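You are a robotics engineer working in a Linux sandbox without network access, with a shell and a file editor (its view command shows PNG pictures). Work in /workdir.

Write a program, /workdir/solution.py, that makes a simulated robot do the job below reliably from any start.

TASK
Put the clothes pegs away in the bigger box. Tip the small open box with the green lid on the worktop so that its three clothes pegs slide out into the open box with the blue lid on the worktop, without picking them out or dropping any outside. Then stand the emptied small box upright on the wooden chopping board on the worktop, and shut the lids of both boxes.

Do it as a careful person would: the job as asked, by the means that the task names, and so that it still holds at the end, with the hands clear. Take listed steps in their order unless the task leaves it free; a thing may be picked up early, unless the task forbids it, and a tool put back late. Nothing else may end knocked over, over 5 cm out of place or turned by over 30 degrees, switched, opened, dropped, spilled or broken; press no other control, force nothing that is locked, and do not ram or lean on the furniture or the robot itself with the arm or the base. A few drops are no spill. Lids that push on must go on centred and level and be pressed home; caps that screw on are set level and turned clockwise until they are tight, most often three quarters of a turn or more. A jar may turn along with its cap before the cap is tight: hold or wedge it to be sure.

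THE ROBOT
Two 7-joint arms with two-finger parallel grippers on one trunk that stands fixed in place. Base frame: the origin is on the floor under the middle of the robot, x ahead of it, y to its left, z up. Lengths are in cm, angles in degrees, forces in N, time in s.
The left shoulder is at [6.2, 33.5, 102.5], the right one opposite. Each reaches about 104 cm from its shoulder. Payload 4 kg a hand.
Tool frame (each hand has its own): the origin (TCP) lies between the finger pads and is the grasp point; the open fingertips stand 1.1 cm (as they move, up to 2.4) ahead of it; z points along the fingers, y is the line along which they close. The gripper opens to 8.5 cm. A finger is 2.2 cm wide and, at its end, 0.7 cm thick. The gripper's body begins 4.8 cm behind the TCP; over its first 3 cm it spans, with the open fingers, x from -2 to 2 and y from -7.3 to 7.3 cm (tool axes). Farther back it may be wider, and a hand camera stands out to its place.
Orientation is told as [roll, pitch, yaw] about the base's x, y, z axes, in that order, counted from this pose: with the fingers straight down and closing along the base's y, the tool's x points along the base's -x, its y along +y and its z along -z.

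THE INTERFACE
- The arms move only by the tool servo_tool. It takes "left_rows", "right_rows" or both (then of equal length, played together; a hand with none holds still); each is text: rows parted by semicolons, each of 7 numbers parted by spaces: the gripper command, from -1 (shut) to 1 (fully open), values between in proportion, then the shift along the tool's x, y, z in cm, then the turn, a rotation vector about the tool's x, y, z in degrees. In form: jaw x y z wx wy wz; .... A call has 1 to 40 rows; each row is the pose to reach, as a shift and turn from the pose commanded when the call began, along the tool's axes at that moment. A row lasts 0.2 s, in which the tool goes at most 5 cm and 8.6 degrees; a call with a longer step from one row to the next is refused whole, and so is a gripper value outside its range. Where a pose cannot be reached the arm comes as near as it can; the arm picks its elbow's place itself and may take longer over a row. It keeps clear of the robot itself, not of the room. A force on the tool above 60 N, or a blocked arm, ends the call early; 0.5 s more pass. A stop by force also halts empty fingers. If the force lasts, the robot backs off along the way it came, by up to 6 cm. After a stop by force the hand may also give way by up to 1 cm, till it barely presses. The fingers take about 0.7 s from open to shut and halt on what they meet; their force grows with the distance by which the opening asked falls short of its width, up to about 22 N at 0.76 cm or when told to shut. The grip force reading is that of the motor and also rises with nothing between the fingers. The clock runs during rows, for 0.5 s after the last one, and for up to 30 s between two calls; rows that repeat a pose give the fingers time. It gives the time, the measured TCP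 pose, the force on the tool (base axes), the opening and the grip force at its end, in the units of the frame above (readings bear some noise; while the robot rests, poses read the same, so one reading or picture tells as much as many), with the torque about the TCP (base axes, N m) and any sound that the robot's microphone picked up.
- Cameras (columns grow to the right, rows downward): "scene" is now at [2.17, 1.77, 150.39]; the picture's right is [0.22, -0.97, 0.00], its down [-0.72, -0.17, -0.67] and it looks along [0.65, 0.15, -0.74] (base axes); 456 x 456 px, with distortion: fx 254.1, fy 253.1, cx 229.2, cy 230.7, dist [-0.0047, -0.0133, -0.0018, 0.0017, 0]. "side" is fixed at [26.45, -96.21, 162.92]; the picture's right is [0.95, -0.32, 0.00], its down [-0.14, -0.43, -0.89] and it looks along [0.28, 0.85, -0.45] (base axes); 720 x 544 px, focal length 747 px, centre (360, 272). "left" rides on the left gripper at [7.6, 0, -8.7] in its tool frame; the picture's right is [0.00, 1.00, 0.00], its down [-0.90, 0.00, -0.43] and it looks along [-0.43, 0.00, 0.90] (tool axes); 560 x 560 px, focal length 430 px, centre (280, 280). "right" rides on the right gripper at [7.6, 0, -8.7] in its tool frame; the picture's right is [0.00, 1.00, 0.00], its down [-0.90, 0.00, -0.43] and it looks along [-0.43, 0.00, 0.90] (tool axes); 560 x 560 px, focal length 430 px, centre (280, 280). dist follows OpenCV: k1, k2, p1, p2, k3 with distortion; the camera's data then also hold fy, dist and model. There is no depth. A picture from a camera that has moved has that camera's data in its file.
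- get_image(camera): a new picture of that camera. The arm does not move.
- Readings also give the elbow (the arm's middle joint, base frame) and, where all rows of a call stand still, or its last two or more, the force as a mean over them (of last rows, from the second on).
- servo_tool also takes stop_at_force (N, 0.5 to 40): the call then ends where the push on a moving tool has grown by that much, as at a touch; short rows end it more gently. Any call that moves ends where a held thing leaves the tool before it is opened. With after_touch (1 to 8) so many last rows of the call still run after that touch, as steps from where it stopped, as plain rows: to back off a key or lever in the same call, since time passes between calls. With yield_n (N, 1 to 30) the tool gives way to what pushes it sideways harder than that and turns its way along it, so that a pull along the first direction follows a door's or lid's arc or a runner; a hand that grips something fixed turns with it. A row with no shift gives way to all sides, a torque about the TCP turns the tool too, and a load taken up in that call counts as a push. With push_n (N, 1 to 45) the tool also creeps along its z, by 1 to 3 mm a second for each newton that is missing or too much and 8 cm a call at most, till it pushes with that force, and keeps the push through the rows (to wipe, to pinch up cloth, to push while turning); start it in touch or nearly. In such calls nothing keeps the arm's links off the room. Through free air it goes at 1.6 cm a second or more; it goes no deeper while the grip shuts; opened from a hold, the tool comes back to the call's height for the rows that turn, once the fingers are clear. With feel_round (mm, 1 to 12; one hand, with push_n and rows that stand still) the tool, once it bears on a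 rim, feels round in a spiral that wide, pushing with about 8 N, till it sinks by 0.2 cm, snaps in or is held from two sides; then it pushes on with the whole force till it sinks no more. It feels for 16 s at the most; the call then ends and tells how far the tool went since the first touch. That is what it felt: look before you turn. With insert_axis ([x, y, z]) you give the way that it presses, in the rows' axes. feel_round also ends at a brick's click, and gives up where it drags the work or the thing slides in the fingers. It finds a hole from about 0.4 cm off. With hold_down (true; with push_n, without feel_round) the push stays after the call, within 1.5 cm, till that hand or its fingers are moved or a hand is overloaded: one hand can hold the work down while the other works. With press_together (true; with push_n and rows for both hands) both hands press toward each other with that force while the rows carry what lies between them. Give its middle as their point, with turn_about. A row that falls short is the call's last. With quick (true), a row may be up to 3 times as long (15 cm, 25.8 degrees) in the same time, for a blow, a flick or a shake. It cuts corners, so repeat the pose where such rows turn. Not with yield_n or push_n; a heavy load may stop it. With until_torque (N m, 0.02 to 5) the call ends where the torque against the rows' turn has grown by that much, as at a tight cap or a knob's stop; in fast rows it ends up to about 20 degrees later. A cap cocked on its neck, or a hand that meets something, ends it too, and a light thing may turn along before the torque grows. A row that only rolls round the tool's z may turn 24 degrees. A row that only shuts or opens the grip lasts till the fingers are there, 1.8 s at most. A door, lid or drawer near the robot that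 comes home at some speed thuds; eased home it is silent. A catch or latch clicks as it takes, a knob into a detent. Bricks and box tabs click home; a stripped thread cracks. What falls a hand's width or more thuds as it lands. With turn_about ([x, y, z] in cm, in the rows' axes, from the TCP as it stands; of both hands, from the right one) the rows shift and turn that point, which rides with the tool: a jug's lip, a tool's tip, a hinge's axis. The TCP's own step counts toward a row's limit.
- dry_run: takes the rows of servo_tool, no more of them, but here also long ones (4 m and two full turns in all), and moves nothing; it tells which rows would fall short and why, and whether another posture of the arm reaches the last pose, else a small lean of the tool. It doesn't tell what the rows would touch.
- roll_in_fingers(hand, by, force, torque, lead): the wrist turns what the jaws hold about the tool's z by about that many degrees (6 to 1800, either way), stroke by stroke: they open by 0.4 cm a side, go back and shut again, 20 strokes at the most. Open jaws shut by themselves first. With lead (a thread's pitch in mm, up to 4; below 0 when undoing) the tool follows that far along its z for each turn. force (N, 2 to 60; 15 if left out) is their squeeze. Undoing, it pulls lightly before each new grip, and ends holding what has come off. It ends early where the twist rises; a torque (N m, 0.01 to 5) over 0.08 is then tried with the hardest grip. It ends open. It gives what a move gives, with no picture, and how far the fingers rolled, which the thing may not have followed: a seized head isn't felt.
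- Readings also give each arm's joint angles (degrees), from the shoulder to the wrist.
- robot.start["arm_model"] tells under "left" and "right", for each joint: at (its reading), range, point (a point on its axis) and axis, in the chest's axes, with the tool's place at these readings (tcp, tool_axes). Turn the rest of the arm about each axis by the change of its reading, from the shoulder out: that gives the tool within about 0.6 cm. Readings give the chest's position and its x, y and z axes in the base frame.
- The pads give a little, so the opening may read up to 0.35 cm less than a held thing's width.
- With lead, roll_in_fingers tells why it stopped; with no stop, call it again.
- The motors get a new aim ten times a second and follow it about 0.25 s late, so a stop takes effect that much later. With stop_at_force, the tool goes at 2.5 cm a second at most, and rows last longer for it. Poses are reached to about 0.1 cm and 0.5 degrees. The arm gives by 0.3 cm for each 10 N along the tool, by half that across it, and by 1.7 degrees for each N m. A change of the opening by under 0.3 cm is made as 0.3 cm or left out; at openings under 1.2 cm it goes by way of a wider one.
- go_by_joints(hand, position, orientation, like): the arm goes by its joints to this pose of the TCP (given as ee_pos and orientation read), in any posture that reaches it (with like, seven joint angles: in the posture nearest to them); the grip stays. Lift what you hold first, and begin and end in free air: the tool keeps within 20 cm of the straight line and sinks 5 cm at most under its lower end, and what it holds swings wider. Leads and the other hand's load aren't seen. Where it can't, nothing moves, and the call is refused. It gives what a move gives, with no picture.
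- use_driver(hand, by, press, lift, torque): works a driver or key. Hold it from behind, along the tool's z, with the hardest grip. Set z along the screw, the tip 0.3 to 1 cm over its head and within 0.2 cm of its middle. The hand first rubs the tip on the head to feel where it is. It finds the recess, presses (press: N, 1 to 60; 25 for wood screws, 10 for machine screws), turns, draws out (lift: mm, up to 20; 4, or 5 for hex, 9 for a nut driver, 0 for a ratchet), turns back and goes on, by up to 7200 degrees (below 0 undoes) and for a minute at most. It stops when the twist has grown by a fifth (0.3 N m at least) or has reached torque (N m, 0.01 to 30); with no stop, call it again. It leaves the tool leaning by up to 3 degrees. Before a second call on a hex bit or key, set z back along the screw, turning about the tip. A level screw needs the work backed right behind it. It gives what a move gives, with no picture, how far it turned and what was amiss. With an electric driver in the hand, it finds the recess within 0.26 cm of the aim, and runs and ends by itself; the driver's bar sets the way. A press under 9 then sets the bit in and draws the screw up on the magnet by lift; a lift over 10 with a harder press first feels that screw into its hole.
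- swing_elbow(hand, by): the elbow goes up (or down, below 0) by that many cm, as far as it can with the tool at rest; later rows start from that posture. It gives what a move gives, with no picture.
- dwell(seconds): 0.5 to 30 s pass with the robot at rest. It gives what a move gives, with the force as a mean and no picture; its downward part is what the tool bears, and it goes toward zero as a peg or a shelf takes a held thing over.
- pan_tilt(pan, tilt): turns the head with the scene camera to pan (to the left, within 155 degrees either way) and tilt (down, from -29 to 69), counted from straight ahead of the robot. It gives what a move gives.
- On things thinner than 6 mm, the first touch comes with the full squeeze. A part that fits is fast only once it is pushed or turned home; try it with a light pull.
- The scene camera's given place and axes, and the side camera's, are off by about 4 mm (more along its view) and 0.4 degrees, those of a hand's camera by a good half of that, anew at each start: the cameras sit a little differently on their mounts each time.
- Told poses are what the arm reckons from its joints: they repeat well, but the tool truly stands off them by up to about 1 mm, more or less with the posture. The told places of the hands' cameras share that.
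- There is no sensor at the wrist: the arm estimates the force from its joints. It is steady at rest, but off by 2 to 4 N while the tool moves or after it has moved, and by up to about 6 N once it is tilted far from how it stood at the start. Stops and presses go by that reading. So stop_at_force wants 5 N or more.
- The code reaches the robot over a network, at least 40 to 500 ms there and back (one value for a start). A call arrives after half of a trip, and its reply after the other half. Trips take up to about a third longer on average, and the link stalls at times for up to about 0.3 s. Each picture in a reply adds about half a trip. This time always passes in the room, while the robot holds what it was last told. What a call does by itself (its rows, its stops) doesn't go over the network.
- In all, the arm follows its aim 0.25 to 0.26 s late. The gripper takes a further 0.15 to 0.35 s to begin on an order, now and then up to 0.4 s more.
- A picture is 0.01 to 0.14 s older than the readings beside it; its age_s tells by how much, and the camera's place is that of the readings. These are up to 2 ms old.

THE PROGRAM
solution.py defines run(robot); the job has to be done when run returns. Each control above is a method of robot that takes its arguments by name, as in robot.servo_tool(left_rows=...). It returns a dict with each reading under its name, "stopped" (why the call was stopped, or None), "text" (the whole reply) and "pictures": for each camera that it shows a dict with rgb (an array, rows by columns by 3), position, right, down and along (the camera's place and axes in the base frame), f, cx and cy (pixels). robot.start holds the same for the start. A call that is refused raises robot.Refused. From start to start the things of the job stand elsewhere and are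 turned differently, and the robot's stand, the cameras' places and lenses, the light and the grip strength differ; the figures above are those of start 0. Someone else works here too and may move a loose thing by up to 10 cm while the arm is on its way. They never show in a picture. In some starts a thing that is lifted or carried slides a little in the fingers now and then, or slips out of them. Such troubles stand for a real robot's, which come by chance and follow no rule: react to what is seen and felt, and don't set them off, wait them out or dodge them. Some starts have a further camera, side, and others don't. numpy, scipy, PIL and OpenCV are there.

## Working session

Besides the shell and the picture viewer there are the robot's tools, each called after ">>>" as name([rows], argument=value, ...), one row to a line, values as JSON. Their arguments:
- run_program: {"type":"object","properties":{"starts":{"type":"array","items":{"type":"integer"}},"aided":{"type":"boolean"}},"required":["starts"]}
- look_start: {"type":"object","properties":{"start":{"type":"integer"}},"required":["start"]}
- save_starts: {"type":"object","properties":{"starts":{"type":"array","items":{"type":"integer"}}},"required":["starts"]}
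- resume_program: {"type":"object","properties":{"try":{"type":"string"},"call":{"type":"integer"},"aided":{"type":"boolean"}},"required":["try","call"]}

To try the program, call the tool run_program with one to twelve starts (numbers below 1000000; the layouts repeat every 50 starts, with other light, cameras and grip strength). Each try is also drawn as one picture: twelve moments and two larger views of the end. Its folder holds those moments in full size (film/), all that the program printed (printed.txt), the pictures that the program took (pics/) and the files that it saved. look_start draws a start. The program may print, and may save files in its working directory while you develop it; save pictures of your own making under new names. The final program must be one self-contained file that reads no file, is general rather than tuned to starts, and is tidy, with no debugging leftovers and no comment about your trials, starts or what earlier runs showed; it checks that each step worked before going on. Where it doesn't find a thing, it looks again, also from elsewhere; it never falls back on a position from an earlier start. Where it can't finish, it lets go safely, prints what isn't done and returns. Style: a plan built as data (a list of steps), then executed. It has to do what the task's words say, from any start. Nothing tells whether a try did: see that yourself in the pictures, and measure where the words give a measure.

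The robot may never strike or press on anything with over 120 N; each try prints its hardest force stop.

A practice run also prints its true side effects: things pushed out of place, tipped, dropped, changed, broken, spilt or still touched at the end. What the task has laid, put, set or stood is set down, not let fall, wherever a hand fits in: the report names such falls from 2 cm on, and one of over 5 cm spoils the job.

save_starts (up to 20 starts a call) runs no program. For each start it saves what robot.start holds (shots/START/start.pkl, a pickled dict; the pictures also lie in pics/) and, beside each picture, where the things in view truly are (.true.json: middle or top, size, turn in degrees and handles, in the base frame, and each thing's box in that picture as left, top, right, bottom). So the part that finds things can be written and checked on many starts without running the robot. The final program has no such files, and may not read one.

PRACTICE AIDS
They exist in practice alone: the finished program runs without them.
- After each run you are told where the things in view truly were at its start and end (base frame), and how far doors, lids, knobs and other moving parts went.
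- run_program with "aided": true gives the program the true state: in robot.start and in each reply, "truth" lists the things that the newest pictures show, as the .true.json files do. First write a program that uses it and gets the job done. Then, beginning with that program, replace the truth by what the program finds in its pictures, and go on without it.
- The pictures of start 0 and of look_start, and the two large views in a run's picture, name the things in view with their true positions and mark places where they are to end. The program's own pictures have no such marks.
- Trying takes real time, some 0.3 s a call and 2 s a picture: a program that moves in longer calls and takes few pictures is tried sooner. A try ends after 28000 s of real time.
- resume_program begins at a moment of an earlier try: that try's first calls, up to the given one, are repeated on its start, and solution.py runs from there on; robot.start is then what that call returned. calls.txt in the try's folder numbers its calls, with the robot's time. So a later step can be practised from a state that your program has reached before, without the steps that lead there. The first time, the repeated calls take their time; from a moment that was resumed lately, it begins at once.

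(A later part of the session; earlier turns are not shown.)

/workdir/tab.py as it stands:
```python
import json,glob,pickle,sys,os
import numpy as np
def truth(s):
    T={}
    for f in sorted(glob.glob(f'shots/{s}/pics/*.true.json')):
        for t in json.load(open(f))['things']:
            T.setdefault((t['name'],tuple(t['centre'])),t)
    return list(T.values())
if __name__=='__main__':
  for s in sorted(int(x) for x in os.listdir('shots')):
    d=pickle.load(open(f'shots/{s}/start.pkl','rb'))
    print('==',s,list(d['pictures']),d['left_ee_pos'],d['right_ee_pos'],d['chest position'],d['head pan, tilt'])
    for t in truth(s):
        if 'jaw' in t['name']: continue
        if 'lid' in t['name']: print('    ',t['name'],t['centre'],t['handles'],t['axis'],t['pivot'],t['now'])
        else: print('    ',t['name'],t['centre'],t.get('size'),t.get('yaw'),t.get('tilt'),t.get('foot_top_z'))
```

```bash
cd /workdir && mkdir -p mine && cat > mont.py <<'E'
import sys,cv2,numpy as np,os
def mont(files,out,cols=4,w=456,labels=None):
    ims=[]
    for i,f in enumerate(files):
        im=cv2.imread(f) if isinstance(f,str) else f
        if im is None: im=np.zeros((w,w,3),np.uint8)
        im=cv2.resize(im,(w,int(im.shape[0]*w/im.shape[1])),interpolation=cv2.INTER_AREA if im.shape[1]>w else cv2.INTER_CUBIC)
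        cv2.putText(im,labels[i] if labels else str(i),(4,16),0,0.5,(0,255,255),1)
        ims.append(im)
    h=max(i.shape[0] for i in ims)
    ims=[np.pad(i,((0,h-i.shape[0]),(0,0),(0,0))) for i in ims]
    while len(ims)%cols: ims.append(np.zeros_like(ims[0]))
    cv2.imwrite(out,np.vstack([np.hstack(ims[i:i+cols]) for i in range(0,len(ims),cols)]))
if __name__=='__main__':
    mont([f'shots/{s}/pics/000_scene.png' for s in range(12)],'mine/m1.png')
    mont([f'shots/{s}/pics/000_scene.png' for s in range(12,20)],'mine/m2.png',labels=[str(s) for s in range(12,20)])
E
python3 mont.py
```

```text
(no output)
```

View /workdir/mine/m1.png

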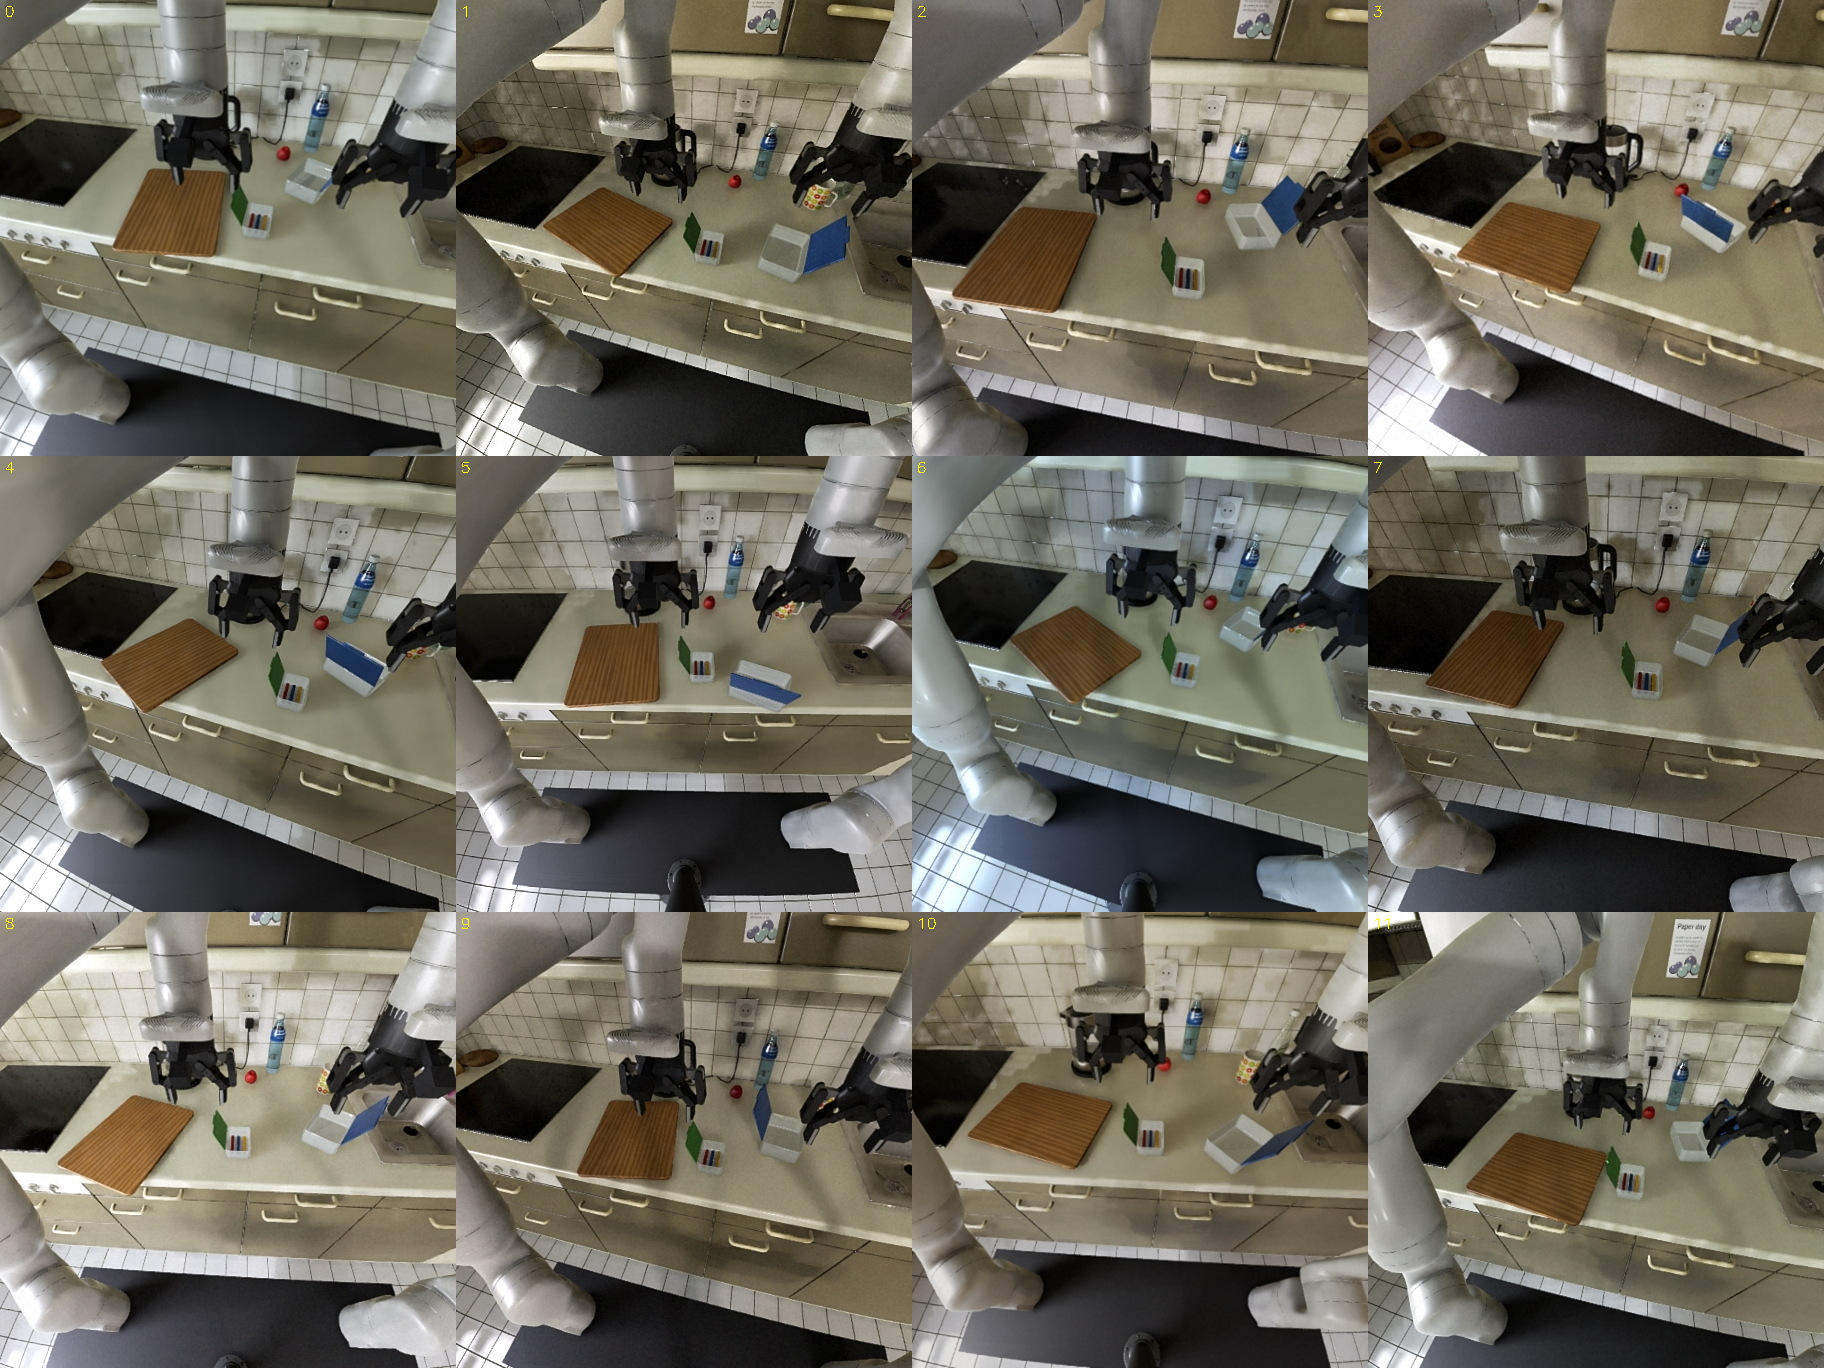

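>>> save_starts(starts=[20,21,22,23,24,25,26,27,28,29,30,31,32,33,34,35,36,37,38,39])

```text
shots/20: start.pkl, pics/000_scene.true.json, pics/000_right.true.json, pics/000_left.true.json, pics/000_side.true.json
shots/21: start.pkl, pics/000_scene.true.json, pics/000_right.true.json, pics/000_left.true.json, pics/000_side.true.json
shots/22: start.pkl, pics/000_scene.true.json, pics/000_right.true.json, pics/000_left.true.json, pics/000_side.true.json
shots/23: start.pkl, pics/000_scene.true.json, pics/000_right.true.json, pics/000_left.true.json, pics/000_side.true.json
shots/24: start.pkl, pics/000_scene.true.json, pics/000_right.true.json, pics/000_left.true.json, pics/000_side.true.json
shots/25: start.pkl, pics/000_scene.true.json, pics/000_right.true.json, pics/000_left.true.json, pics/000_side.true.json
shots/26: start.pkl, pics/000_scene.true.json, pics/000_right.true.json, pics/000_left.true.json, pics/000_side.true.json
shots/27: start.pkl, pics/000_scene.true.json, pics/000_right.true.json, pics/000_left.true.json, pics/000_side.true.json
shots/28: start.pkl, pics/000_scene.true.json, pics/000_right.true.json, pics/000_left.true.json, pics/000_side.true.json
shots/29: start.pkl, pics/000_scene.true.json, pics/000_right.true.json, pics/000_left.true.json, pics/000_side.true.json
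shots/30: start.pkl, pics/000_scene.true.json, pics/000_right.true.json, pics/000_left.true.json, pics/000_side.true.json
shots/31: start.pkl, pics/000_scene.true.json, pics/000_right.true.json, pics/000_left.true.json, pics/000_side.true.json
shots/32: start.pkl, pics/000_scene.true.json, pics/000_right.true.json, pics/000_left.true.json, pics/000_side.true.json
shots/33: start.pkl, pics/000_scene.true.json, pics/000_right.true.json, pics/000_left.true.json, pics/000_side.true.json
shots/34: start.pkl, pics/000_scene.true.json, pics/000_right.true.json, pics/000_left.true.json, pics/000_side.true.json
shots/35: start.pkl, pics/000_scene.true.json, pics/000_right.true.json, pics/000_left.true.json, pics/000_side.true.json
shots/36: start.pkl, pics/000_scene.true.json, pics/000_right.true.json, pics/000_left.true.json, pics/000_side.true.json
shots/37: start.pkl, pics/000_scene.true.json, pics/000_right.true.json, pics/000_left.true.json, pics/000_side.true.json
shots/38: start.pkl, pics/000_scene.true.json, pics/000_right.true.json, pics/000_left.true.json, pics/000_side.true.json
shots/39: start.pkl, pics/000_scene.true.json, pics/000_right.true.json, pics/000_left.true.json, pics/000_side.true.json
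```

```bash
cd /workdir && cat > tab2.py <<'E'
from tab import *
for s in sorted(int(x) for x in os.listdir('shots')):
    d=pickle.load(open(f'shots/{s}/start.pkl','rb'))
    T={t['name']:t for t in truth(s)}
    sb=T['snack box'];lb=T.get('lunch box');b=T['bamboo chopping board'];n=T.get('sticky note')
    print(s,'side' in d['pictures'],'S',sb['centre'],sb['yaw'],sb['size'],'L',lb and (lb['centre'],lb['yaw'],lb['tilt']),'B',b['centre'][:2],b['yaw'],'N',n and n['centre'][:2],T['snack box lid']['now'],T.get('lunch box lid',{}).get('now'),sum(t['name']=='clothes peg' for t in truth(s)), set(T)-{'snack box','lunch box','bamboo chopping board','sticky note','snack box lid','lunch box lid','clothes peg','clothes peg jaw'})
E
python3 tab2.py; python3 -c "
from mont import *
mont([f'shots/{s}/pics/000_side.png' for s in [1,2,3,5,14,17]],'mine/m2.png',cols=3,w=640,labels=['1','2','3','5','14','17'])
mont([f'shots/{s}/pics/000_{c}.png' for s in [1,4,5,16] for c in ['right','left']],'mine/m3.png',cols=4,w=480)
"
```

```text
0 True S [57.0, 5.0, 94.2] 0.0 [11.0, 8.0, 4.5] L ([80.4, -10.3, 95.0], 156.0, 0) B [59.8, 32.5] -171.0 N [68.9, 1.5] 115.0 115.0 3 set()
1 True S [47.0, 5.0, 94.2] 0.0 [11.0, 8.0, 4.5] L ([50.5, -18.3, 95.0], 166.0, 0) B [50.3, 44.0] -109.0 N [59.0, 1.5] 115.0 115.0 3 set()
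2 True S [47.0, -5.0, 94.2] 0.0 [11.0, 8.0, 4.5] L ([71.6, -24.7, 95.0], -168.0, 0) B [51.1, 42.7] 1.0 N [59.0, -8.5] 115.0 115.0 3 set()
3 True S [47.0, 0.0, 94.2] 0.0 [11.0, 8.0, 4.5] L ([67.7, -16.0, 95.0], 56.0, 0) B [43.7, 40.7] -90.0 N [58.9, -3.5] 115.0 115.0 3 set()
4 True S [52.0, 0.0, 94.2] 0.0 [11.0, 8.0, 4.5] L ([68.2, -17.7, 95.0], 59.0, 0) B [55.2, 43.5] -27.0 N [63.9, -3.5] 115.0 115.0 3 set()
5 True S [52.0, -5.0, 94.2] 0.0 [11.0, 8.0, 4.5] L ([43.9, -23.1, 95.0], 67.0, 0) B [57.2, 25.7] 6.0 N [64.0, -8.5] 115.0 115.0 3 set()
6 True S [52.0, 0.0, 94.2] 0.0 [11.0, 8.0, 4.5] L ([77.6, -18.8, 95.0], 149.0, 0) B [54.3, 39.8] -120.0 N None 115.0 115.0 3 set()
7 True S [52.0, -5.0, 94.2] 0.0 [11.0, 8.0, 4.5] L ([72.2, -21.8, 95.0], 155.0, 0) B [59.4, 42.5] -7.0 N None 115.0 115.0 3 set()
8 True S [52.0, 0.0, 94.2] 0.0 [11.0, 8.0, 4.5] L ([59.4, -31.1, 95.0], 146.0, 0) B [54.9, 37.9] 161.0 N [63.9, -3.5] 115.0 115.0 3 set()
9 True S [52.0, 5.0, 94.2] 0.0 [11.0, 8.0, 4.5] L ([66.1, -17.5, 95.0], -11.0, 0) B [58.7, 34.2] -169.0 N [63.9, 1.5] 115.0 115.0 3 set()
10 True S [47.0, 0.0, 94.2] 0.0 [11.0, 8.0, 4.5] L ([45.8, -26.3, 95.0], 131.0, 0) B [54.6, 37.0] -105.0 N [58.9, -3.5] 115.0 115.0 3 set()
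11 True S [47.0, 0.0, 94.2] 0.0 [11.0, 8.0, 4.5] L ([70.4, -20.9, 95.0], -170.0, 0) B [46.8, 31.0] -97.0 N [58.9, -3.5] 115.0 115.0 3 set()
12 True S [47.0, 0.0, 94.2] 0.0 [11.0, 8.0, 4.5] L ([46.6, -34.0, 95.0], -30.0, 0) B [48.9, 44.5] -5.0 N [58.9, -3.5] 115.0 115.0 3 set()
13 True S [52.0, 0.0, 94.2] 0.0 [11.0, 8.0, 4.5] L ([75.7, -16.8, 95.0], -121.0, 0) B [57.5, 42.3] -13.0 N [63.9, -3.5] 115.0 115.0 3 set()
14 True S [57.0, 5.0, 94.2] 0.0 [11.0, 8.0, 4.5] L ([56.0, -33.3, 95.1], -155.0, 1) B [62.6, 47.5] 87.0 N [68.9, 1.5] 115.0 115.0 3 set()
15 True S [47.0, -5.0, 94.2] 0.0 [11.0, 8.0, 4.5] L ([76.3, -24.1, 95.0], -33.0, 0) B [51.1, 32.4] -146.0 N [58.9, -8.5] 115.0 115.0 3 set()
16 True S [57.0, 0.0, 94.2] 0.0 [11.0, 8.0, 4.5] L ([54.0, -17.2, 95.0], 13.0, 0) B [62.8, 27.9] 89.0 N [68.9, -3.5] 115.0 115.0 3 set()
17 True S [47.0, 5.0, 94.2] 0.0 [11.0, 8.0, 4.5] L ([39.5, -32.7, 95.2], 106.0, 1) B [51.6, 46.8] 170.0 N [59.0, 1.5] 115.0 115.0 3 set()
18 True S [47.0, 5.0, 94.2] 0.0 [11.0, 8.0, 4.5] L ([69.5, -4.7, 95.0], 41.0, 0) B [51.9, 44.3] 65.0 N [58.9, 1.5] 115.0 115.0 3 set()
19 True S [52.0, 0.0, 94.2] 0.0 [11.0, 8.0, 4.5] L ([53.8, -12.0, 95.0], 178.0, 0) B [57.0, 42.8] -13.0 N [63.9, -3.5] 115.0 115.0 3 set()
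20 True S [47.0, 5.0, 94.2] 0.0 [11.0, 8.0, 4.5] L ([66.9, -16.0, 95.0], 147.0, 0) B [53.3, 51.7] 1.0 N [58.9, 1.5] 115.0 115.0 3 set()
21 True S [57.0, 0.0, 94.2] 0.0 [11.0, 8.0, 4.5] L ([70.1, -22.4, 95.0], -83.0, 0) B [55.1, 33.2] 95.0 N None 115.0 115.0 3 set()
22 True S [52.0, 5.0, 94.2] 0.0 [11.0, 8.0, 4.5] L ([69.4, -0.8, 95.0], 30.0, 0) B [54.3, 38.6] 157.0 N [64.0, 1.5] 115.0 115.0 3 set()
23 True S [52.0, 0.0, 94.2] 0.0 [11.0, 8.0, 4.5] L ([64.1, -18.5, 95.0], 27.0, 0) B [52.9, 35.9] 173.0 N None 115.0 115.0 3 set()
24 True S [47.0, 5.0, 94.2] 0.0 [11.0, 8.0, 4.5] L ([58.3, -30.7, 95.0], 82.0, 0) B [49.0, 36.3] -175.0 N [59.0, 1.5] 115.0 115.0 3 set()
25 True S [57.0, 0.0, 94.2] 0.0 [11.0, 8.0, 4.5] L ([58.0, -37.1, 95.1], -139.0, 1) B [64.6, 39.0] -111.0 N [68.9, -3.5] 115.0 115.0 3 set()
26 True S [57.0, 0.0, 94.2] 0.0 [11.0, 8.0, 4.5] L ([68.8, -14.3, 95.0], -7.0, 0) B [60.6, 40.0] -18.0 N [68.9, -3.5] 115.0 115.0 3 set()
27 True S [47.0, 0.0, 94.2] 0.0 [11.0, 8.0, 4.5] L ([59.3, -37.0, 95.1], -36.0, 1) B [50.0, 39.0] -85.0 N [58.9, -3.5] 115.0 115.0 3 set()
28 True S [52.0, 0.0, 94.2] 0.0 [11.0, 8.0, 4.5] L ([61.2, -22.6, 95.0], -124.0, 0) B [55.7, 39.8] -77.0 N None 115.0 115.0 3 set()
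29 True S [57.0, -5.0, 94.2] 0.0 [11.0, 8.0, 4.5] L ([74.8, -8.0, 95.0], -147.0, 0) B [62.9, 32.5] 111.0 N [68.9, -8.5] 115.0 115.0 3 set()
30 True S [57.0, 5.0, 94.2] 0.0 [11.0, 8.0, 4.5] L ([64.5, -25.8, 95.0], 125.0, 0) B [67.9, 43.8] 83.0 N [68.9, 1.5] 115.0 115.0 3 set()
31 True S [52.0, 0.0, 94.2] 0.0 [11.0, 8.0, 4.5] L ([44.4, -37.5, 95.1], 91.0, 1) B [58.4, 42.9] -170.0 N [63.9, -3.5] 115.0 115.0 3 set()
32 True S [52.0, -5.0, 94.2] 0.0 [11.0, 8.0, 4.5] L ([75.0, -17.6, 95.0], 37.0, 0) B [52.0, 25.8] 104.0 N [63.9, -8.5] 115.0 115.0 3 set()
33 True S [57.0, -5.0, 94.2] 0.0 [11.0, 8.0, 4.5] L ([52.6, -26.8, 95.0], -177.0, 0) B [59.7, 22.3] 2.0 N [69.0, -8.5] 115.0 115.0 3 set()
34 True S [57.0, 0.0, 94.2] 0.0 [11.0, 8.0, 4.5] L ([55.3, -16.4, 95.0], 128.0, 0) B [68.1, 31.2] 88.0 N None 115.0 115.0 3 set()
35 True S [47.0, 5.0, 94.2] 0.0 [11.0, 8.0, 4.5] L ([57.8, -14.1, 95.0], -62.0, 0) B [51.5, 32.0] 88.0 N [59.0, 1.5] 115.0 115.0 3 set()
36 True S [57.0, 5.0, 94.2] 0.0 [11.0, 8.0, 4.5] L ([66.6, -26.7, 95.0], -53.0, 0) B [59.1, 38.4] -64.0 N None 115.0 115.0 3 set()
37 True S [57.0, 5.0, 94.2] 0.0 [11.0, 8.0, 4.5] L ([61.1, -15.2, 95.0], 139.0, 0) B [56.4, 41.8] 77.0 N [68.9, 1.5] 115.0 115.0 3 set()
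38 True S [52.0, 0.0, 94.2] 0.0 [11.0, 8.0, 4.5] L ([61.9, -12.3, 95.0], -177.0, 0) B [56.0, 28.9] 94.0 N [63.9, -3.5] 115.0 115.0 3 set()
39 True S [52.0, 5.0, 94.2] 0.0 [11.0, 8.0, 4.5] L ([50.9, -31.8, 95.1], 108.0, 1) B [54.2, 38.3] -168.0 N [64.0, 1.5] 115.0 115.0 3 set()
```

View /workdir/mine/m2.png

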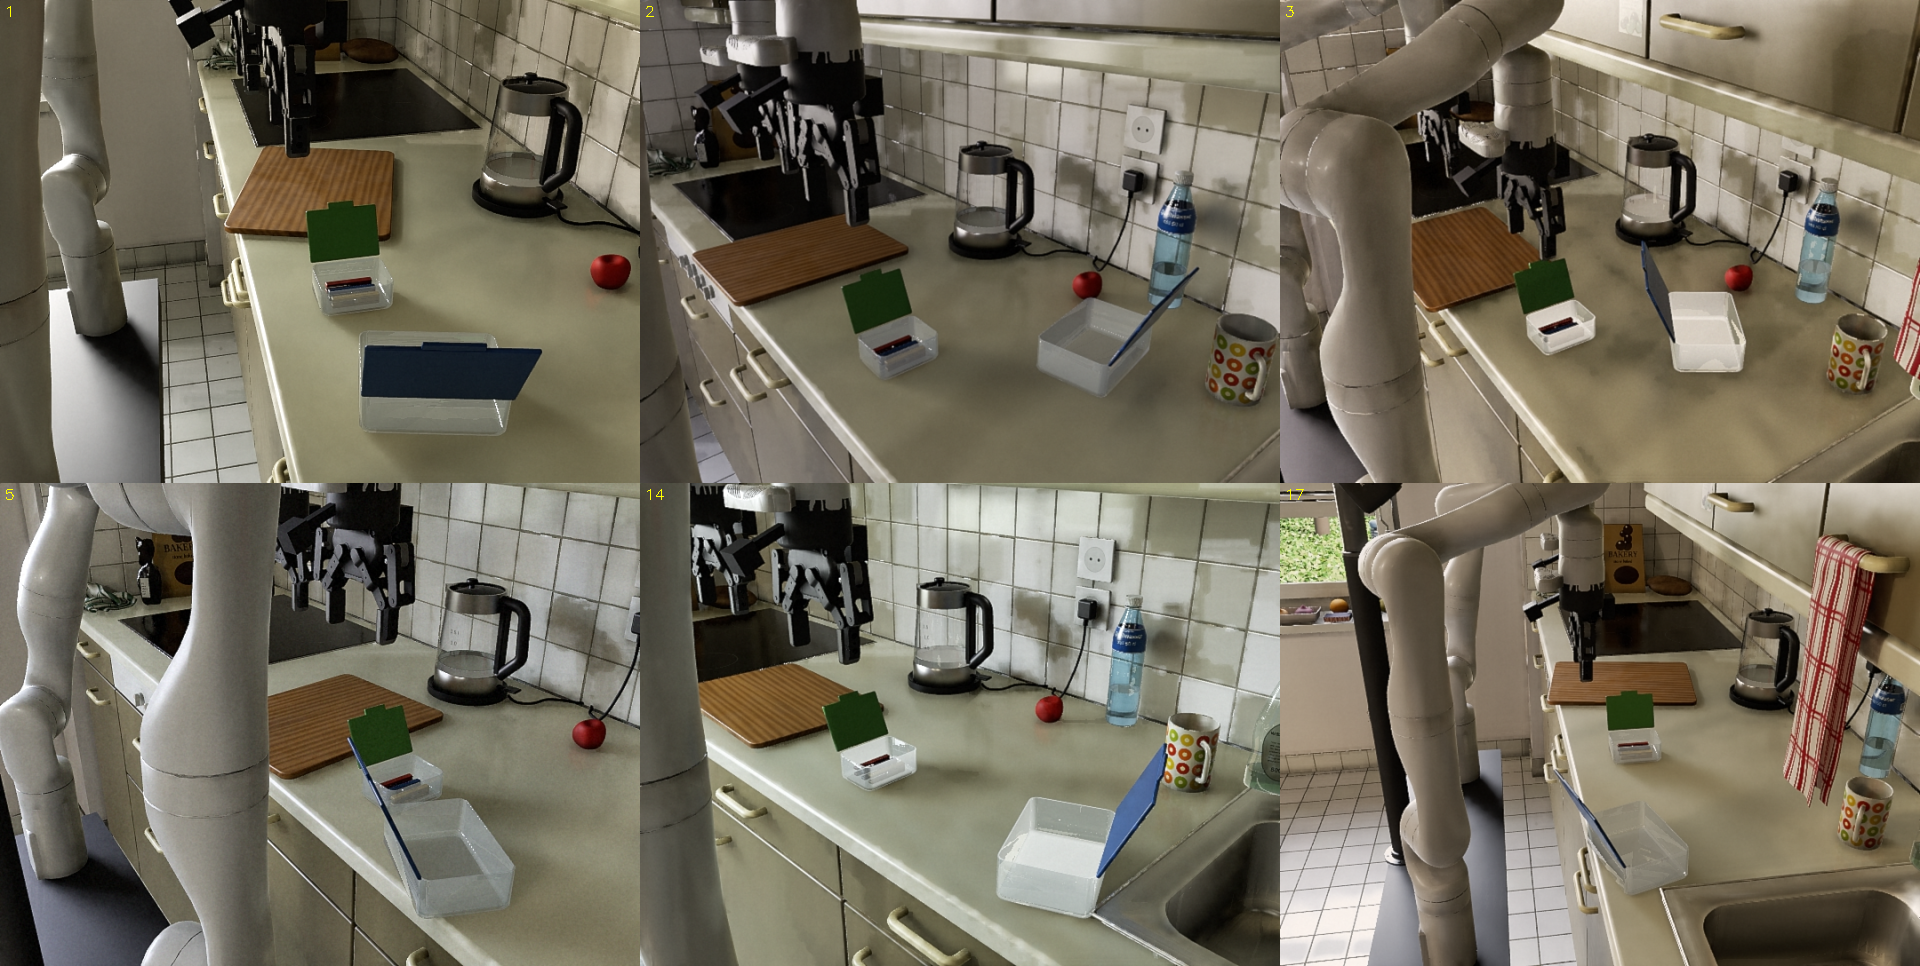

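View /workdir/mine/m3.png

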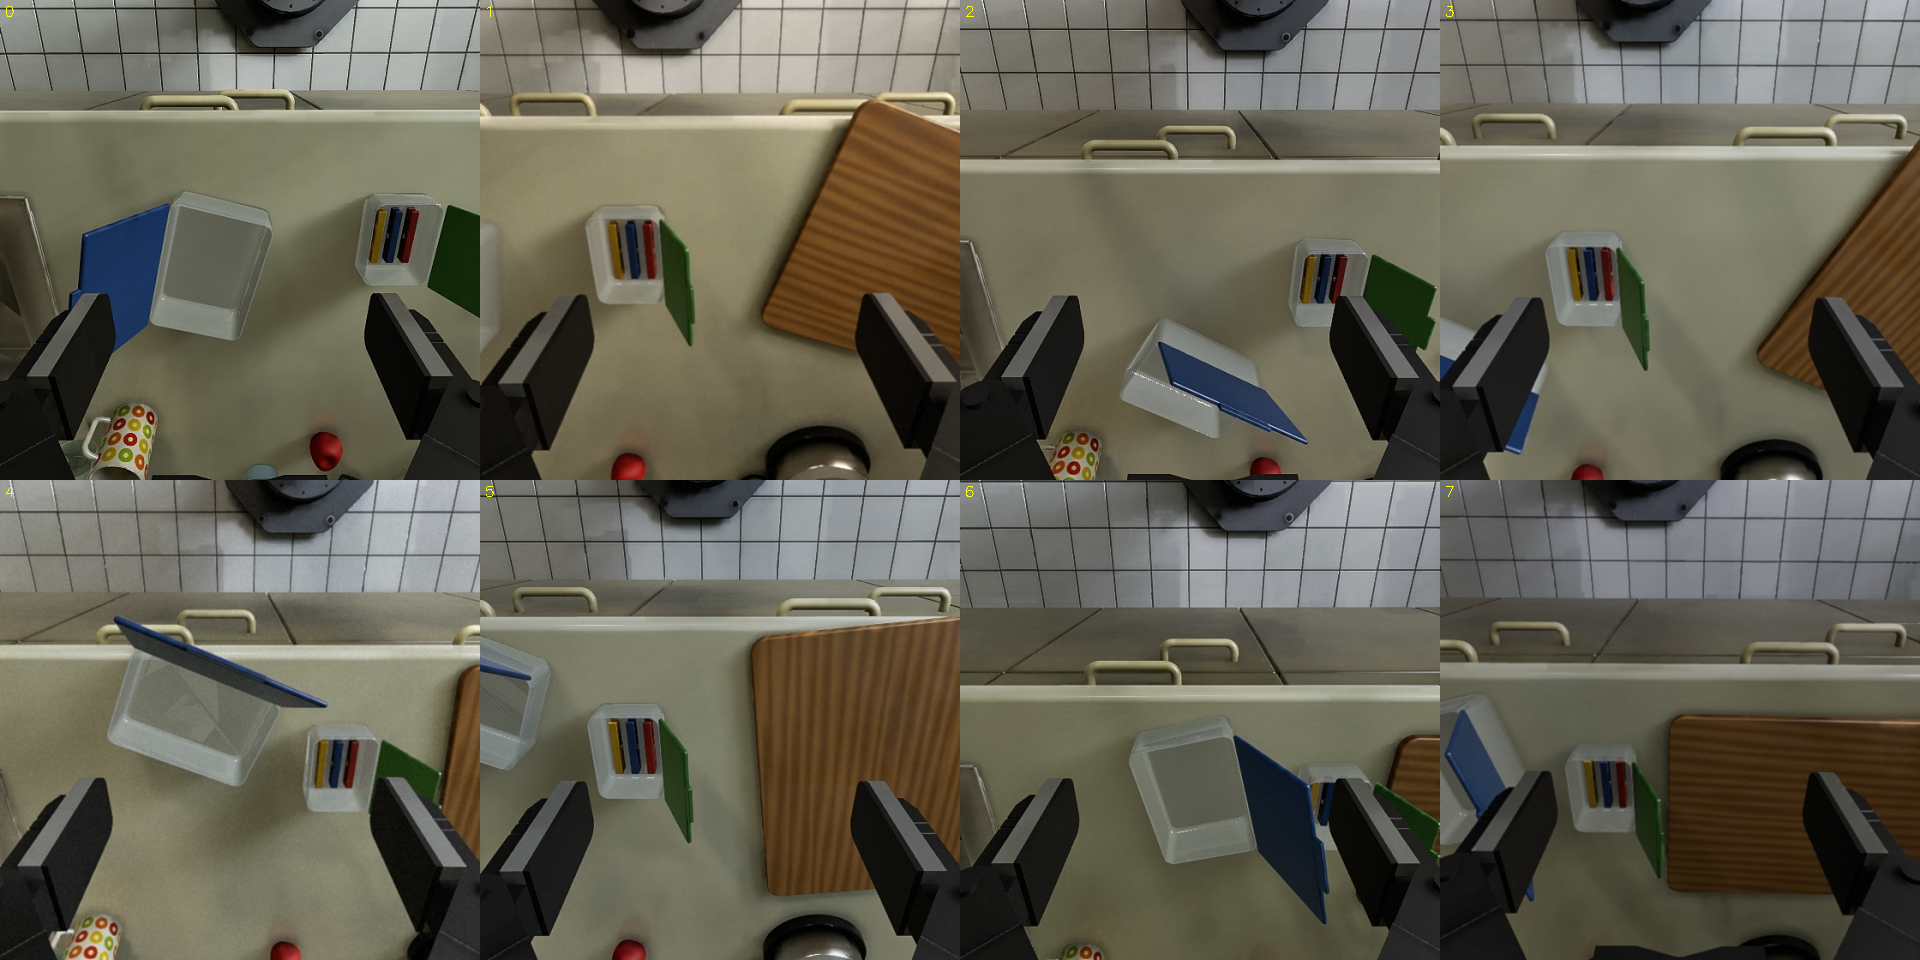

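```bash
cd /workdir && cat > kin.py <<'E'
import numpy as np
from scipy.spatial.transform import Rotation as Rot
R0=np.diag([-1.,1,-1])
def rv(v): return Rot.from_rotvec(np.radians(v)).as_matrix()
def rx(a): return rv([a,0,0])
def ry(a): return rv([0,a,0])
def rz(a): return rv([0,0,a])
def rpy2R(o): return Rot.from_euler('xyz',o,degrees=True).as_matrix()@R0
def R2rpy(R): return Rot.from_matrix(R@R0).as_euler('xyz',degrees=True).tolist()
def logR(R): return np.degrees(Rot.from_matrix(R).as_rotvec())
class Kin:
    def __init__(s,m,chest):
        s.at=np.array(m['at']);s.rng=np.array(m['range']);s.pt=np.array(m['point'])+chest
        s.ax=np.array(m['axis']);s.ax/=np.linalg.norm(s.ax,axis=1)[:,None]
        s.tcp=np.array(m['tcp'])+chest;s.R=np.array(m['tool_axes']).T
    def fk(s,q):
        R=np.eye(3);t=np.zeros(3);P=[];A=[]
        for i in range(7):
            P.append(R@s.pt[i]+t);A.append(R@s.ax[i])
            Ri=rv(s.ax[i]*(q[i]-s.at[i]))
            t=R@(s.pt[i]-Ri@s.pt[i])+t;R=R@Ri
        return R@s.tcp+t,R@s.R,np.array(P),np.array(A)
    def ik(s,p,R,q0,n=100):
        q=np.array(q0,float)
        for _ in range(n):
            pp,RR,P,A=s.fk(q)
            e=np.r_[p-pp,np.radians(logR(R@RR.T))*30]
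            if np.linalg.norm(e)<0.02: return q
            J=np.r_[np.cross(A,pp-P).T,A.T*30]
            dq=np.degrees(J.T@np.linalg.solve(J@J.T+4*np.eye(6),e))
            dq*=min(1,15/np.abs(dq).max())
            q=np.clip(q+dq,s.rng[:,0]+2,s.rng[:,1]-2)
        return None
E
cat > t1.py <<'E'
from kin import *
import pickle
d=pickle.load(open('shots/1/start.pkl','rb'))
np.set_printoptions(precision=2,suppress=True,linewidth=150)
for h in ['right','left']:
    k=Kin(d['arm_model'][h],np.array(d['chest position']))
    p,R,P,A=k.fk(np.zeros(7));print(h,p,R,P,A,sep='\n')
    Rg=ry(-70)@rz(180)@R0
    print(Rg)
    rng=np.random.default_rng(0);S=[]
    for i in range(60):
        q=k.ik(np.array([44.5,5,94.]),Rg,rng.uniform(k.rng[:,0],k.rng[:,1]))
        if q is not None:
            P=k.fk(q)[2]
            if P[3][2]>115: S.append(np.r_[q,P[3]])
    print(np.array(sorted(S,key=lambda r:r[0])).round())
E
python3 t1.py
```

```text
right
[  6.   -32.87 206.93]
[[-1. -0.  0.]
 [ 0. -1. -0.]
 [ 0. -0.  1.]]
[[  6.01 -33.    89.63]
 [  6.01 -33.54 102.47]
 [  6.01 -34.18 123.51]
 [  6.01 -33.54 144.55]
 [  6.02 -32.9  165.39]
 [  6.01 -32.88 175.98]
 [  6.01 -32.87 192.73]]
[[ 0.  0.  1.]
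 [-0.  1.  0.]
 [-0.  0. -1.]
 [-0.  1.  0.]
 [-0.  0. -1.]
 [ 0.  1.  0.]
 [-0.  0. -1.]]
[[ 0.34 -0.    0.94]
 [-0.   -1.    0.  ]
 [ 0.94 -0.   -0.34]]
[[-138.  -52.  134.  119.  109.   98. -152.   29.  -10.  129.]
 [-115.  -42.  169.  118.  101.   72. -157.   16.   -7.  134.]
 [-112.  -42.  173.  118.  -80.  -70.   22.   15.   -6.  134.]
 [-103.  -42. -173.  117.   98.   61. -158.   10.   -5.  134.]
 [ -63.  -69. -105.  116. -150.   -7.   71.  -13.    2.  117.]
 [ -62.  -70. -104.  116.   21.    6. -100.  -14.    2.  116.]
 [  39.   60.  -58.  116.  -68. -110.   32.   35.  -11.  124.]
 [  43.   55.  -51.  116.  -72. -103.   29.   32.  -10.  127.]
 [  46.   53.  -45.  116.  -74.  -98.   28.   30.  -10.  128.]
 [  46.   52.  -45.  116.  -74.  -98.   28.   29.  -10.  129.]
 [  51.   49.  -37.  117.  -76.  -92.   26.   26.   -9.  130.]
 [  56.   46.  -29.  117.  -78.  -86.   25.   24.   -8.  132.]
 [  68.   42.  -11.  117.   98.   74. -157.   17.   -7.  134.]
 [  89.   42.   18.  118.  -87.  -55.   21.    7.   -4.  133.]
 [ 119.   66.   72.  119. -123.  -10.   44.  -12.    1.  119.]
 [ 121.   72.   79.  119.  173.   -6.  106.  -14.    2.  115.]
 [ 121.   72.   79.  119.  173.   -6.  106.  -14.    2.  115.]]
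left
[  6.01  32.87 206.94]
[[-1.  0. -0.]
 [-0. -1. -0.]
 [-0. -0.  1.]]
[[  6.01  33.    89.63]
 [  6.01  33.54 102.47]
 [  6.01  34.17 123.51]
 [  6.01  33.54 144.54]
 [  6.01  32.9  165.39]
 [  6.01  32.88 175.98]
 [  6.02  32.87 192.74]]
[[ 0.  0. -1.]
 [-0.  1.  0.]
 [-0.  0.  1.]
 [-0.  1. -0.]
 [-0. -0.  1.]
 [-0.  1.  0.]
 [-0. -0.  1.]]
[[ 0.34 -0.    0.94]
 [-0.   -1.    0.  ]
 [ 0.94 -0.   -0.34]]
[[-147.  -50.  131.  137.  -69. -102.   17.   32.   14.  130.]
 [-126.  -39.  162.  136.  110.   78. -170.   20.   11.  135.]
 [-119.  -38.  173.  136.  -69.  -72.    8.   17.    9.  136.]
 [-119.  -38.  173.  136.  -69.  -72.    8.   17.    9.  136.]
 [ -72.  -53. -120.  134.  125.   26.  163.   -6.    1.  127.]
 [ -71.  -54. -119.  134.  -53.  -25.  -19.   -7.    1.  127.]
 [  30.   59.  -62.  134.  -70. -115.   21.   37.   16.  124.]
 [  34.   53.  -54.  134.  -71. -107.   19.   34.   15.  128.]
 [  35.   53.  -52.  134.  -72. -105.   18.   34.   15.  128.]
 [  39.   49.  -46.  134.  -72.  -99.   16.   31.   14.  131.]
 [  44.   45.  -38.  134.  -73.  -93.   14.   28.   13.  132.]
 [  52.   41.  -26.  135.  -74.  -84.   12.   24.   12.  134.]
 [  64.   38.   -9.  135.  106.   73. -171.   18.   10.  136.]
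 [  94.   41.   31.  136.  -71.  -49.    0.    5.    5.  134.]
 [ 108.   49.   53.  137.  116.   33.  171.   -3.    2.  130.]
 [ 119.   65.   75.  137.  -22.  -14.  -55.  -11.   -1.  120.]
 [ 119.   67.   77.  137.  167.   14.  116.  -12.   -1.  119.]
 [ 119.   68.   78.  137.  173.   13.  110.  -12.   -2.  118.]
 [ 119.   68.   78.  137.  173.   13.  110.  -12.   -2.  118.]]
```

```bash
cd /workdir && cat > dev.py <<'E'
import numpy as np, json, cv2
from scipy.spatial.transform import Rotation as Rot
R0=np.diag([-1.,1,-1])
np.set_printoptions(precision=2,suppress=True,linewidth=170)
def rv(v): return Rot.from_rotvec(np.radians(v)).as_matrix()
def rx(a): return rv([a,0,0])
def ry(a): return rv([0,a,0])
def rz(a): return rv([0,0,a])
def rpy2R(o): return Rot.from_euler('xyz',o,degrees=True).as_matrix()@R0
def R2rpy(R): return Rot.from_matrix(R@R0).as_euler('xyz',degrees=True).tolist()
def logR(R): return np.degrees(Rot.from_matrix(R).as_rotvec())
class Dev:
    def __init__(s,robot):
        s.r=robot;s.last=robot.start;s.jaw={'left':1,'right':1};s.cmd={}
        for h in s.jaw: s.sync(h)
        s.truth={}
        s.note(s.last)
    def note(s,o):
        s.last=o
        tr=o.get('truth') or []
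        if isinstance(tr,dict): tr=tr.get('things',[])
        s.tr=tr
        for t in tr: s.truth[t['name']]=t
        return o
    def pose(s,h): return np.array(s.last[h+'_ee_pos']),rpy2R(s.last[h+'_orientation'])
    def sync(s,h): s.cmd[h]=s.pose(h)
    def show(s,h,tag=''):
        o=s.last
        print(tag,'t',o['time'],o[h+'_ee_pos'],o[h+'_orientation'],'F',o[h+'_ft_force'],'T',o[h+'_ft_torque'],'w',o[h+'_width'],o[h+'_grip_force'],'q',o[h+'_joint angles'],'el',o[h+'_elbow'],'STOP',o['stopped'],list(o.get('pictures',{})),[l for l in o['text'].split('\n') if not l.startswith(('left_','right_','time','chest','head'))])
    def st(s,*names):
        for t in s.tr:
            if any(t['name']==n for n in names): print('    ',t['name'],t['centre'],t.get('yaw'),t.get('tilt'),t.get('now'))
    def joints(s,h,p,R,like=None):
        kw={} if like is None else {'like':[float(x) for x in like]}
        s.note(s.r.go_by_joints(hand=h,position=[float(x) for x in p],orientation=R2rpy(R),**kw));s.cmd[h]=(np.array(p,float),R)
    def path(s,h,poses,jaw=None,step=3,turn=7,**kw):
        if jaw is not None: s.jaw[h]=jaw
        rows=[];p0,Ra=s.cmd[h]
        for p,R in poses:
            p=np.array(p,float);w=logR(Ra.T@R)
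            n=max(1,int(np.ceil(max(np.linalg.norm(p-p0)/step,np.linalg.norm(w)/turn))))
            rows+=[(p0+(p-p0)*i/n,Ra@rv(w*i/n)) for i in range(1,n+1)]
            p0,Ra=p,R
        for i in range(0,len(rows),40):
            p0,Ra=s.cmd[h]
            txt=';'.join(' '.join(f'{x:.3f}' for x in [s.jaw[h],*(Ra.T@(p-p0)),*logR(Ra.T@R)]) for p,R in rows[i:i+40])
            s.note(s.r.servo_tool(**{h+'_rows':txt},**kw))
            if s.last['stopped']: s.sync(h);return s.last
            s.cmd[h]=rows[i:i+40][-1]
        return s.last
    def go(s,h,p,R=None,**kw): return s.path(h,[(p,s.cmd[h][1] if R is None else R)],**kw)
    def grip(s,h,j): return s.path(h,[s.cmd[h]],jaw=j)
    def pic(s,*cams):
        for c in cams: s.note(s.r.get_image(camera=c))
E
cat dev.py > solution.py; cat >> solution.py <<'E'
def run(robot):
    d=Dev(robot);h='right'
    print(type(robot.start['truth']))
    S=np.array(d.truth['snack box']['centre'])
    d.go('left',[30,40,124]);d.show('left')
    d.go(h,S+[-8,-1,13],R0);d.show(h);d.pic(h)
    Rg=ry(-70)@rz(180)@R0
    p=S+[-2.5,0,-0.2]
    d.joints(h,p-Rg[:,2]*8+[0,0,3],Rg,[60,44,-22,117,-79,-82,24]);d.show(h);d.pic(h,'side')
    d.go(h,p-Rg[:,2]*6);d.show(h);d.pic(h)
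    d.go(h,p,step=1,stop_at_force=6);d.show(h);d.pic(h,'side');d.st('snack box','snack box lid')
    d.grip(h,-1);d.show(h);d.pic(h,'side');d.st('snack box','snack box lid')
    d.go(h,p+[0,0,10]);d.show(h);d.pic(h,'side');d.st('snack box','snack box lid')
    for a in (30,60,80):
        d.go(h,p+[0,0,10],rx(a)@Rg);d.show(h,a);d.pic(h,'side');d.st('snack box','snack box lid','clothes peg')
    d.go(h,p+[0,0,10],Rg);d.pic(h,'side');d.st('snack box','snack box lid','clothes peg')
E
```

```text
(no output)
```

>>> run_program(starts=[1], aided=true)

```text
start 1: the program ran to its end; ended at 37 s after 29 calls; force stops 0; side effects: snack box is still touched; picture: runs/003_start1/film.png
truly, at the start (base frame, cm): snack box middle [47.0, 5.0, 94.2], turned 0.0 degrees; lunch box middle [50.5, -18.3, 95.0], turned 166.0 degrees; clothes peg middle [47.0, 7.0, 92.9], turned 0.0 degrees; clothes peg middle [47.0, 5.0, 92.9], turned 0.0 degrees; clothes peg middle [47.0, 3.0, 92.9], turned 0.0 degrees; bamboo chopping board middle [50.3, 44.0, 92.6], turned -109.0 degrees; snack box lid middle [47.0, 10.9, 100.4], turned to 115.0 degrees (shut 0.0, open 115.0); lunch box lid middle [48.3, -26.7, 103.7], turned to 115.0 degrees (shut 0.0, open 115.0); clothes peg jaw middle [47.0, 7.0, 93.8], turned to -0.0 degrees (shut 0.0, open 13.0); clothes peg jaw middle [47.0, 5.0, 93.8], turned to -0.0 degrees (shut 0.0, open 13.0); clothes peg jaw middle [47.0, 3.0, 93.8], turned to -0.0 degrees (shut 0.0, open 13.0); sticky note middle [59.0, 1.5, 150.5], turned -90.0 degrees
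truly, at the end (base frame, cm): snack box middle [47.4, 5.0, 104.0], turned 0.0 degrees; lunch box middle [50.5, -18.3, 95.0], turned 166.0 degrees; clothes peg middle [47.5, 3.8, 102.8], turned 0.0 degrees; clothes peg middle [47.4, 2.8, 102.8], turned 0.0 degrees; clothes peg middle [47.4, 1.8, 102.8], turned 0.0 degrees; bamboo chopping board middle [50.3, 44.0, 92.6], turned -109.0 degrees; snack box lid middle [47.4, 10.9, 110.2], turned to 114.9 degrees (shut 0.0, open 115.0); lunch box lid middle [48.3, -26.7, 103.7], turned to 115.0 degrees (shut 0.0, open 115.0); clothes peg jaw middle [47.5, 3.8, 103.6], turned to -0.0 degrees (shut 0.0, open 13.0); clothes peg jaw middle [47.4, 2.8, 103.6], turned to -0.0 degrees (shut 0.0, open 13.0); clothes peg jaw middle [47.4, 1.8, 103.6], turned to -0.0 degrees (shut 0.0, open 13.0); bowl cupboard drawer middle [54.9, 30.0, 79.2], slid to 0.0 (shut 0.0, open 41.0); food box cupboard drawer middle [55.0, -21.5, 79.3], slid to 0.0 (shut 0.0, open 41.0); tomato middle [87.3, 0.3, 94.4], turned 0.0 degrees
truly, parts that move: snack box lid turns from 0 (shut) to 115 (open) degrees: 115 at the start, 114.9 to 115 on the way, 114.9 at the end; lunch box lid turns from 0 (shut) to 115 (open) degrees: 115 at the start, 115 to 115 on the way, 115 at the end; clothes peg jaw turns from 0 (shut) to 13 (open) degrees: -0 at the start, -0 to -0 on the way, -0 at the end; clothes peg jaw turns from 0 (shut) to 13 (open) degrees: -0 at the start, -0 to -0 on the way, -0 at the end; clothes peg jaw turns from 0 (shut) to 13 (open) degrees: -0 at the start, -0 to -0 on the way, -0 at the end; food box cupboard drawer slides from 0 (shut) to 410 (open) mm: 0 at the start, 0 to 0 on the way, 0 at the end; bowl cupboard drawer slides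 from 0 (shut) to 410 (open) mm: 0 at the start, 0 to 0 on the way, 0 at the end; clothes peg jaw turns from 0 (shut) to 13 (open) degrees: -0 at the start, -0 to -0 on the way, -0 at the end
 None 115.0
 t 23.9 [44.23, 5.03, 94.15] [-0.5, 70.0, 179.3] F [2.8, 3.9, 0.6] T [-0.65, -0.4, -0.75] w 7.99 27.7 q [59.7, 44.5, -23.8, 116.8, -80.2, -82.1, 24.3] el [21.29, -8.01, 132.61] STOP None [] ["right joints allow a turn about the tool's z of: [200.0, -150.0]"]
     snack box [47.2, 5.0, 94.2] 0.0 0 None
     snack box lid [47.2, 10.9, 100.4] None None 115.0
 t 26.0 [44.45, 4.99, 104.01] [-0.3, 69.9, 179.7] F [2.0, 3.6, -3.5] T [-0.54, -0.66, -0.72] w 7.99 27.8 q [57.3, 31.2, -26.0, 113.4, -87.0, -78.5, 40.5] el [18.1, -15.19, 138.59] STOP None [] ["right joints allow a turn about the tool's z of: [210.0, -130.0]"]
     snack box [47.4, 5.0, 104.1] 0.0 0 None
     snack box lid [47.4, 10.9, 110.2] None None 115.0
30 t 28.3 [44.41, 4.95, 103.94] [-59.3, 54.8, 126.6] F [2.1, 2.9, -0.3] T [-0.47, -0.15, -0.67] w 7.99 27.6 q [52.7, 29.0, -28.0, 124.0, -73.0, -74.8, 2.4] el [18.7, -17.38, 139.39] STOP None [] ["right joints allow a turn about the tool's z of: [180.0, -170.0]"]
     snack box [47.4, 4.9, 104.0] 0.0 30 None
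     clothes peg [47.4, 4.5, 102.3] 0.0 30 None
     clothes peg [47.4, 3.6, 101.8] 0.0 30 None
     clothes peg [47.4, 2.8, 101.3] 0.0 30 None
     snack box lid [47.4, 7.0, 112.3] None None 115.0
60 t 30.6 [44.46, 4.98, 103.96] [-79.1, 28.2, 112.9] F [1.1, 3.3, -1.3] T [-0.35, -0.45, -0.68] w 7.99 27.4 q [50.5, 33.2, -28.3, 132.2, -58.0, -83.6, -38.2] el [20.99, -15.8, 137.8] STOP None [] ["right joints allow a turn about the tool's z of: [160.0, -230.0]"]
     snack box [47.4, 4.9, 104.0] 0.0 60 None
     clothes peg [47.5, 5.4, 102.3] 0.0 60 None
     clothes peg [47.4, 4.9, 101.4] 0.0 60 None
     clothes peg [47.4, 4.4, 100.6] 0.0 60 None
     snack box lid [47.4, 2.6, 112.2] None None 115.0
80 t 32.5 [44.42, 5.05, 103.94] [-86.7, 9.2, 110.4] F [0.4, 3.8, -1.3] T [-0.35, -0.49, -0.77] w 7.99 27.3 q [50.2, 39.6, -28.3, 135.3, -51.2, -95.4, -63.2] el [23.49, -13.01, 135.1] STOP None [] ["right joints allow a turn about the tool's z of: [130.0, -260.0]"]
     snack box [47.4, 4.9, 104.0] 0.0 80 None
     clothes peg [47.4, 5.9, 102.6] 0.0 80 None
     clothes peg [47.4, 5.8, 101.6] 0.0 80 None
     clothes peg [47.4, 5.6, 100.6] 0.0 80 None
     snack box lid [47.4, -0.2, 110.8] None None 115.0
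     snack box [47.4, 5.0, 104.0] 0.0 0 None
     clothes peg [47.5, 3.8, 102.8] 0.0 0 None
     clothes peg [47.4, 2.8, 102.8] 0.0 0 None
     clothes peg [47.4, 1.8, 102.8] 0.0 0 None
     snack box lid [47.4, 10.9, 110.2] None None 114.9
```

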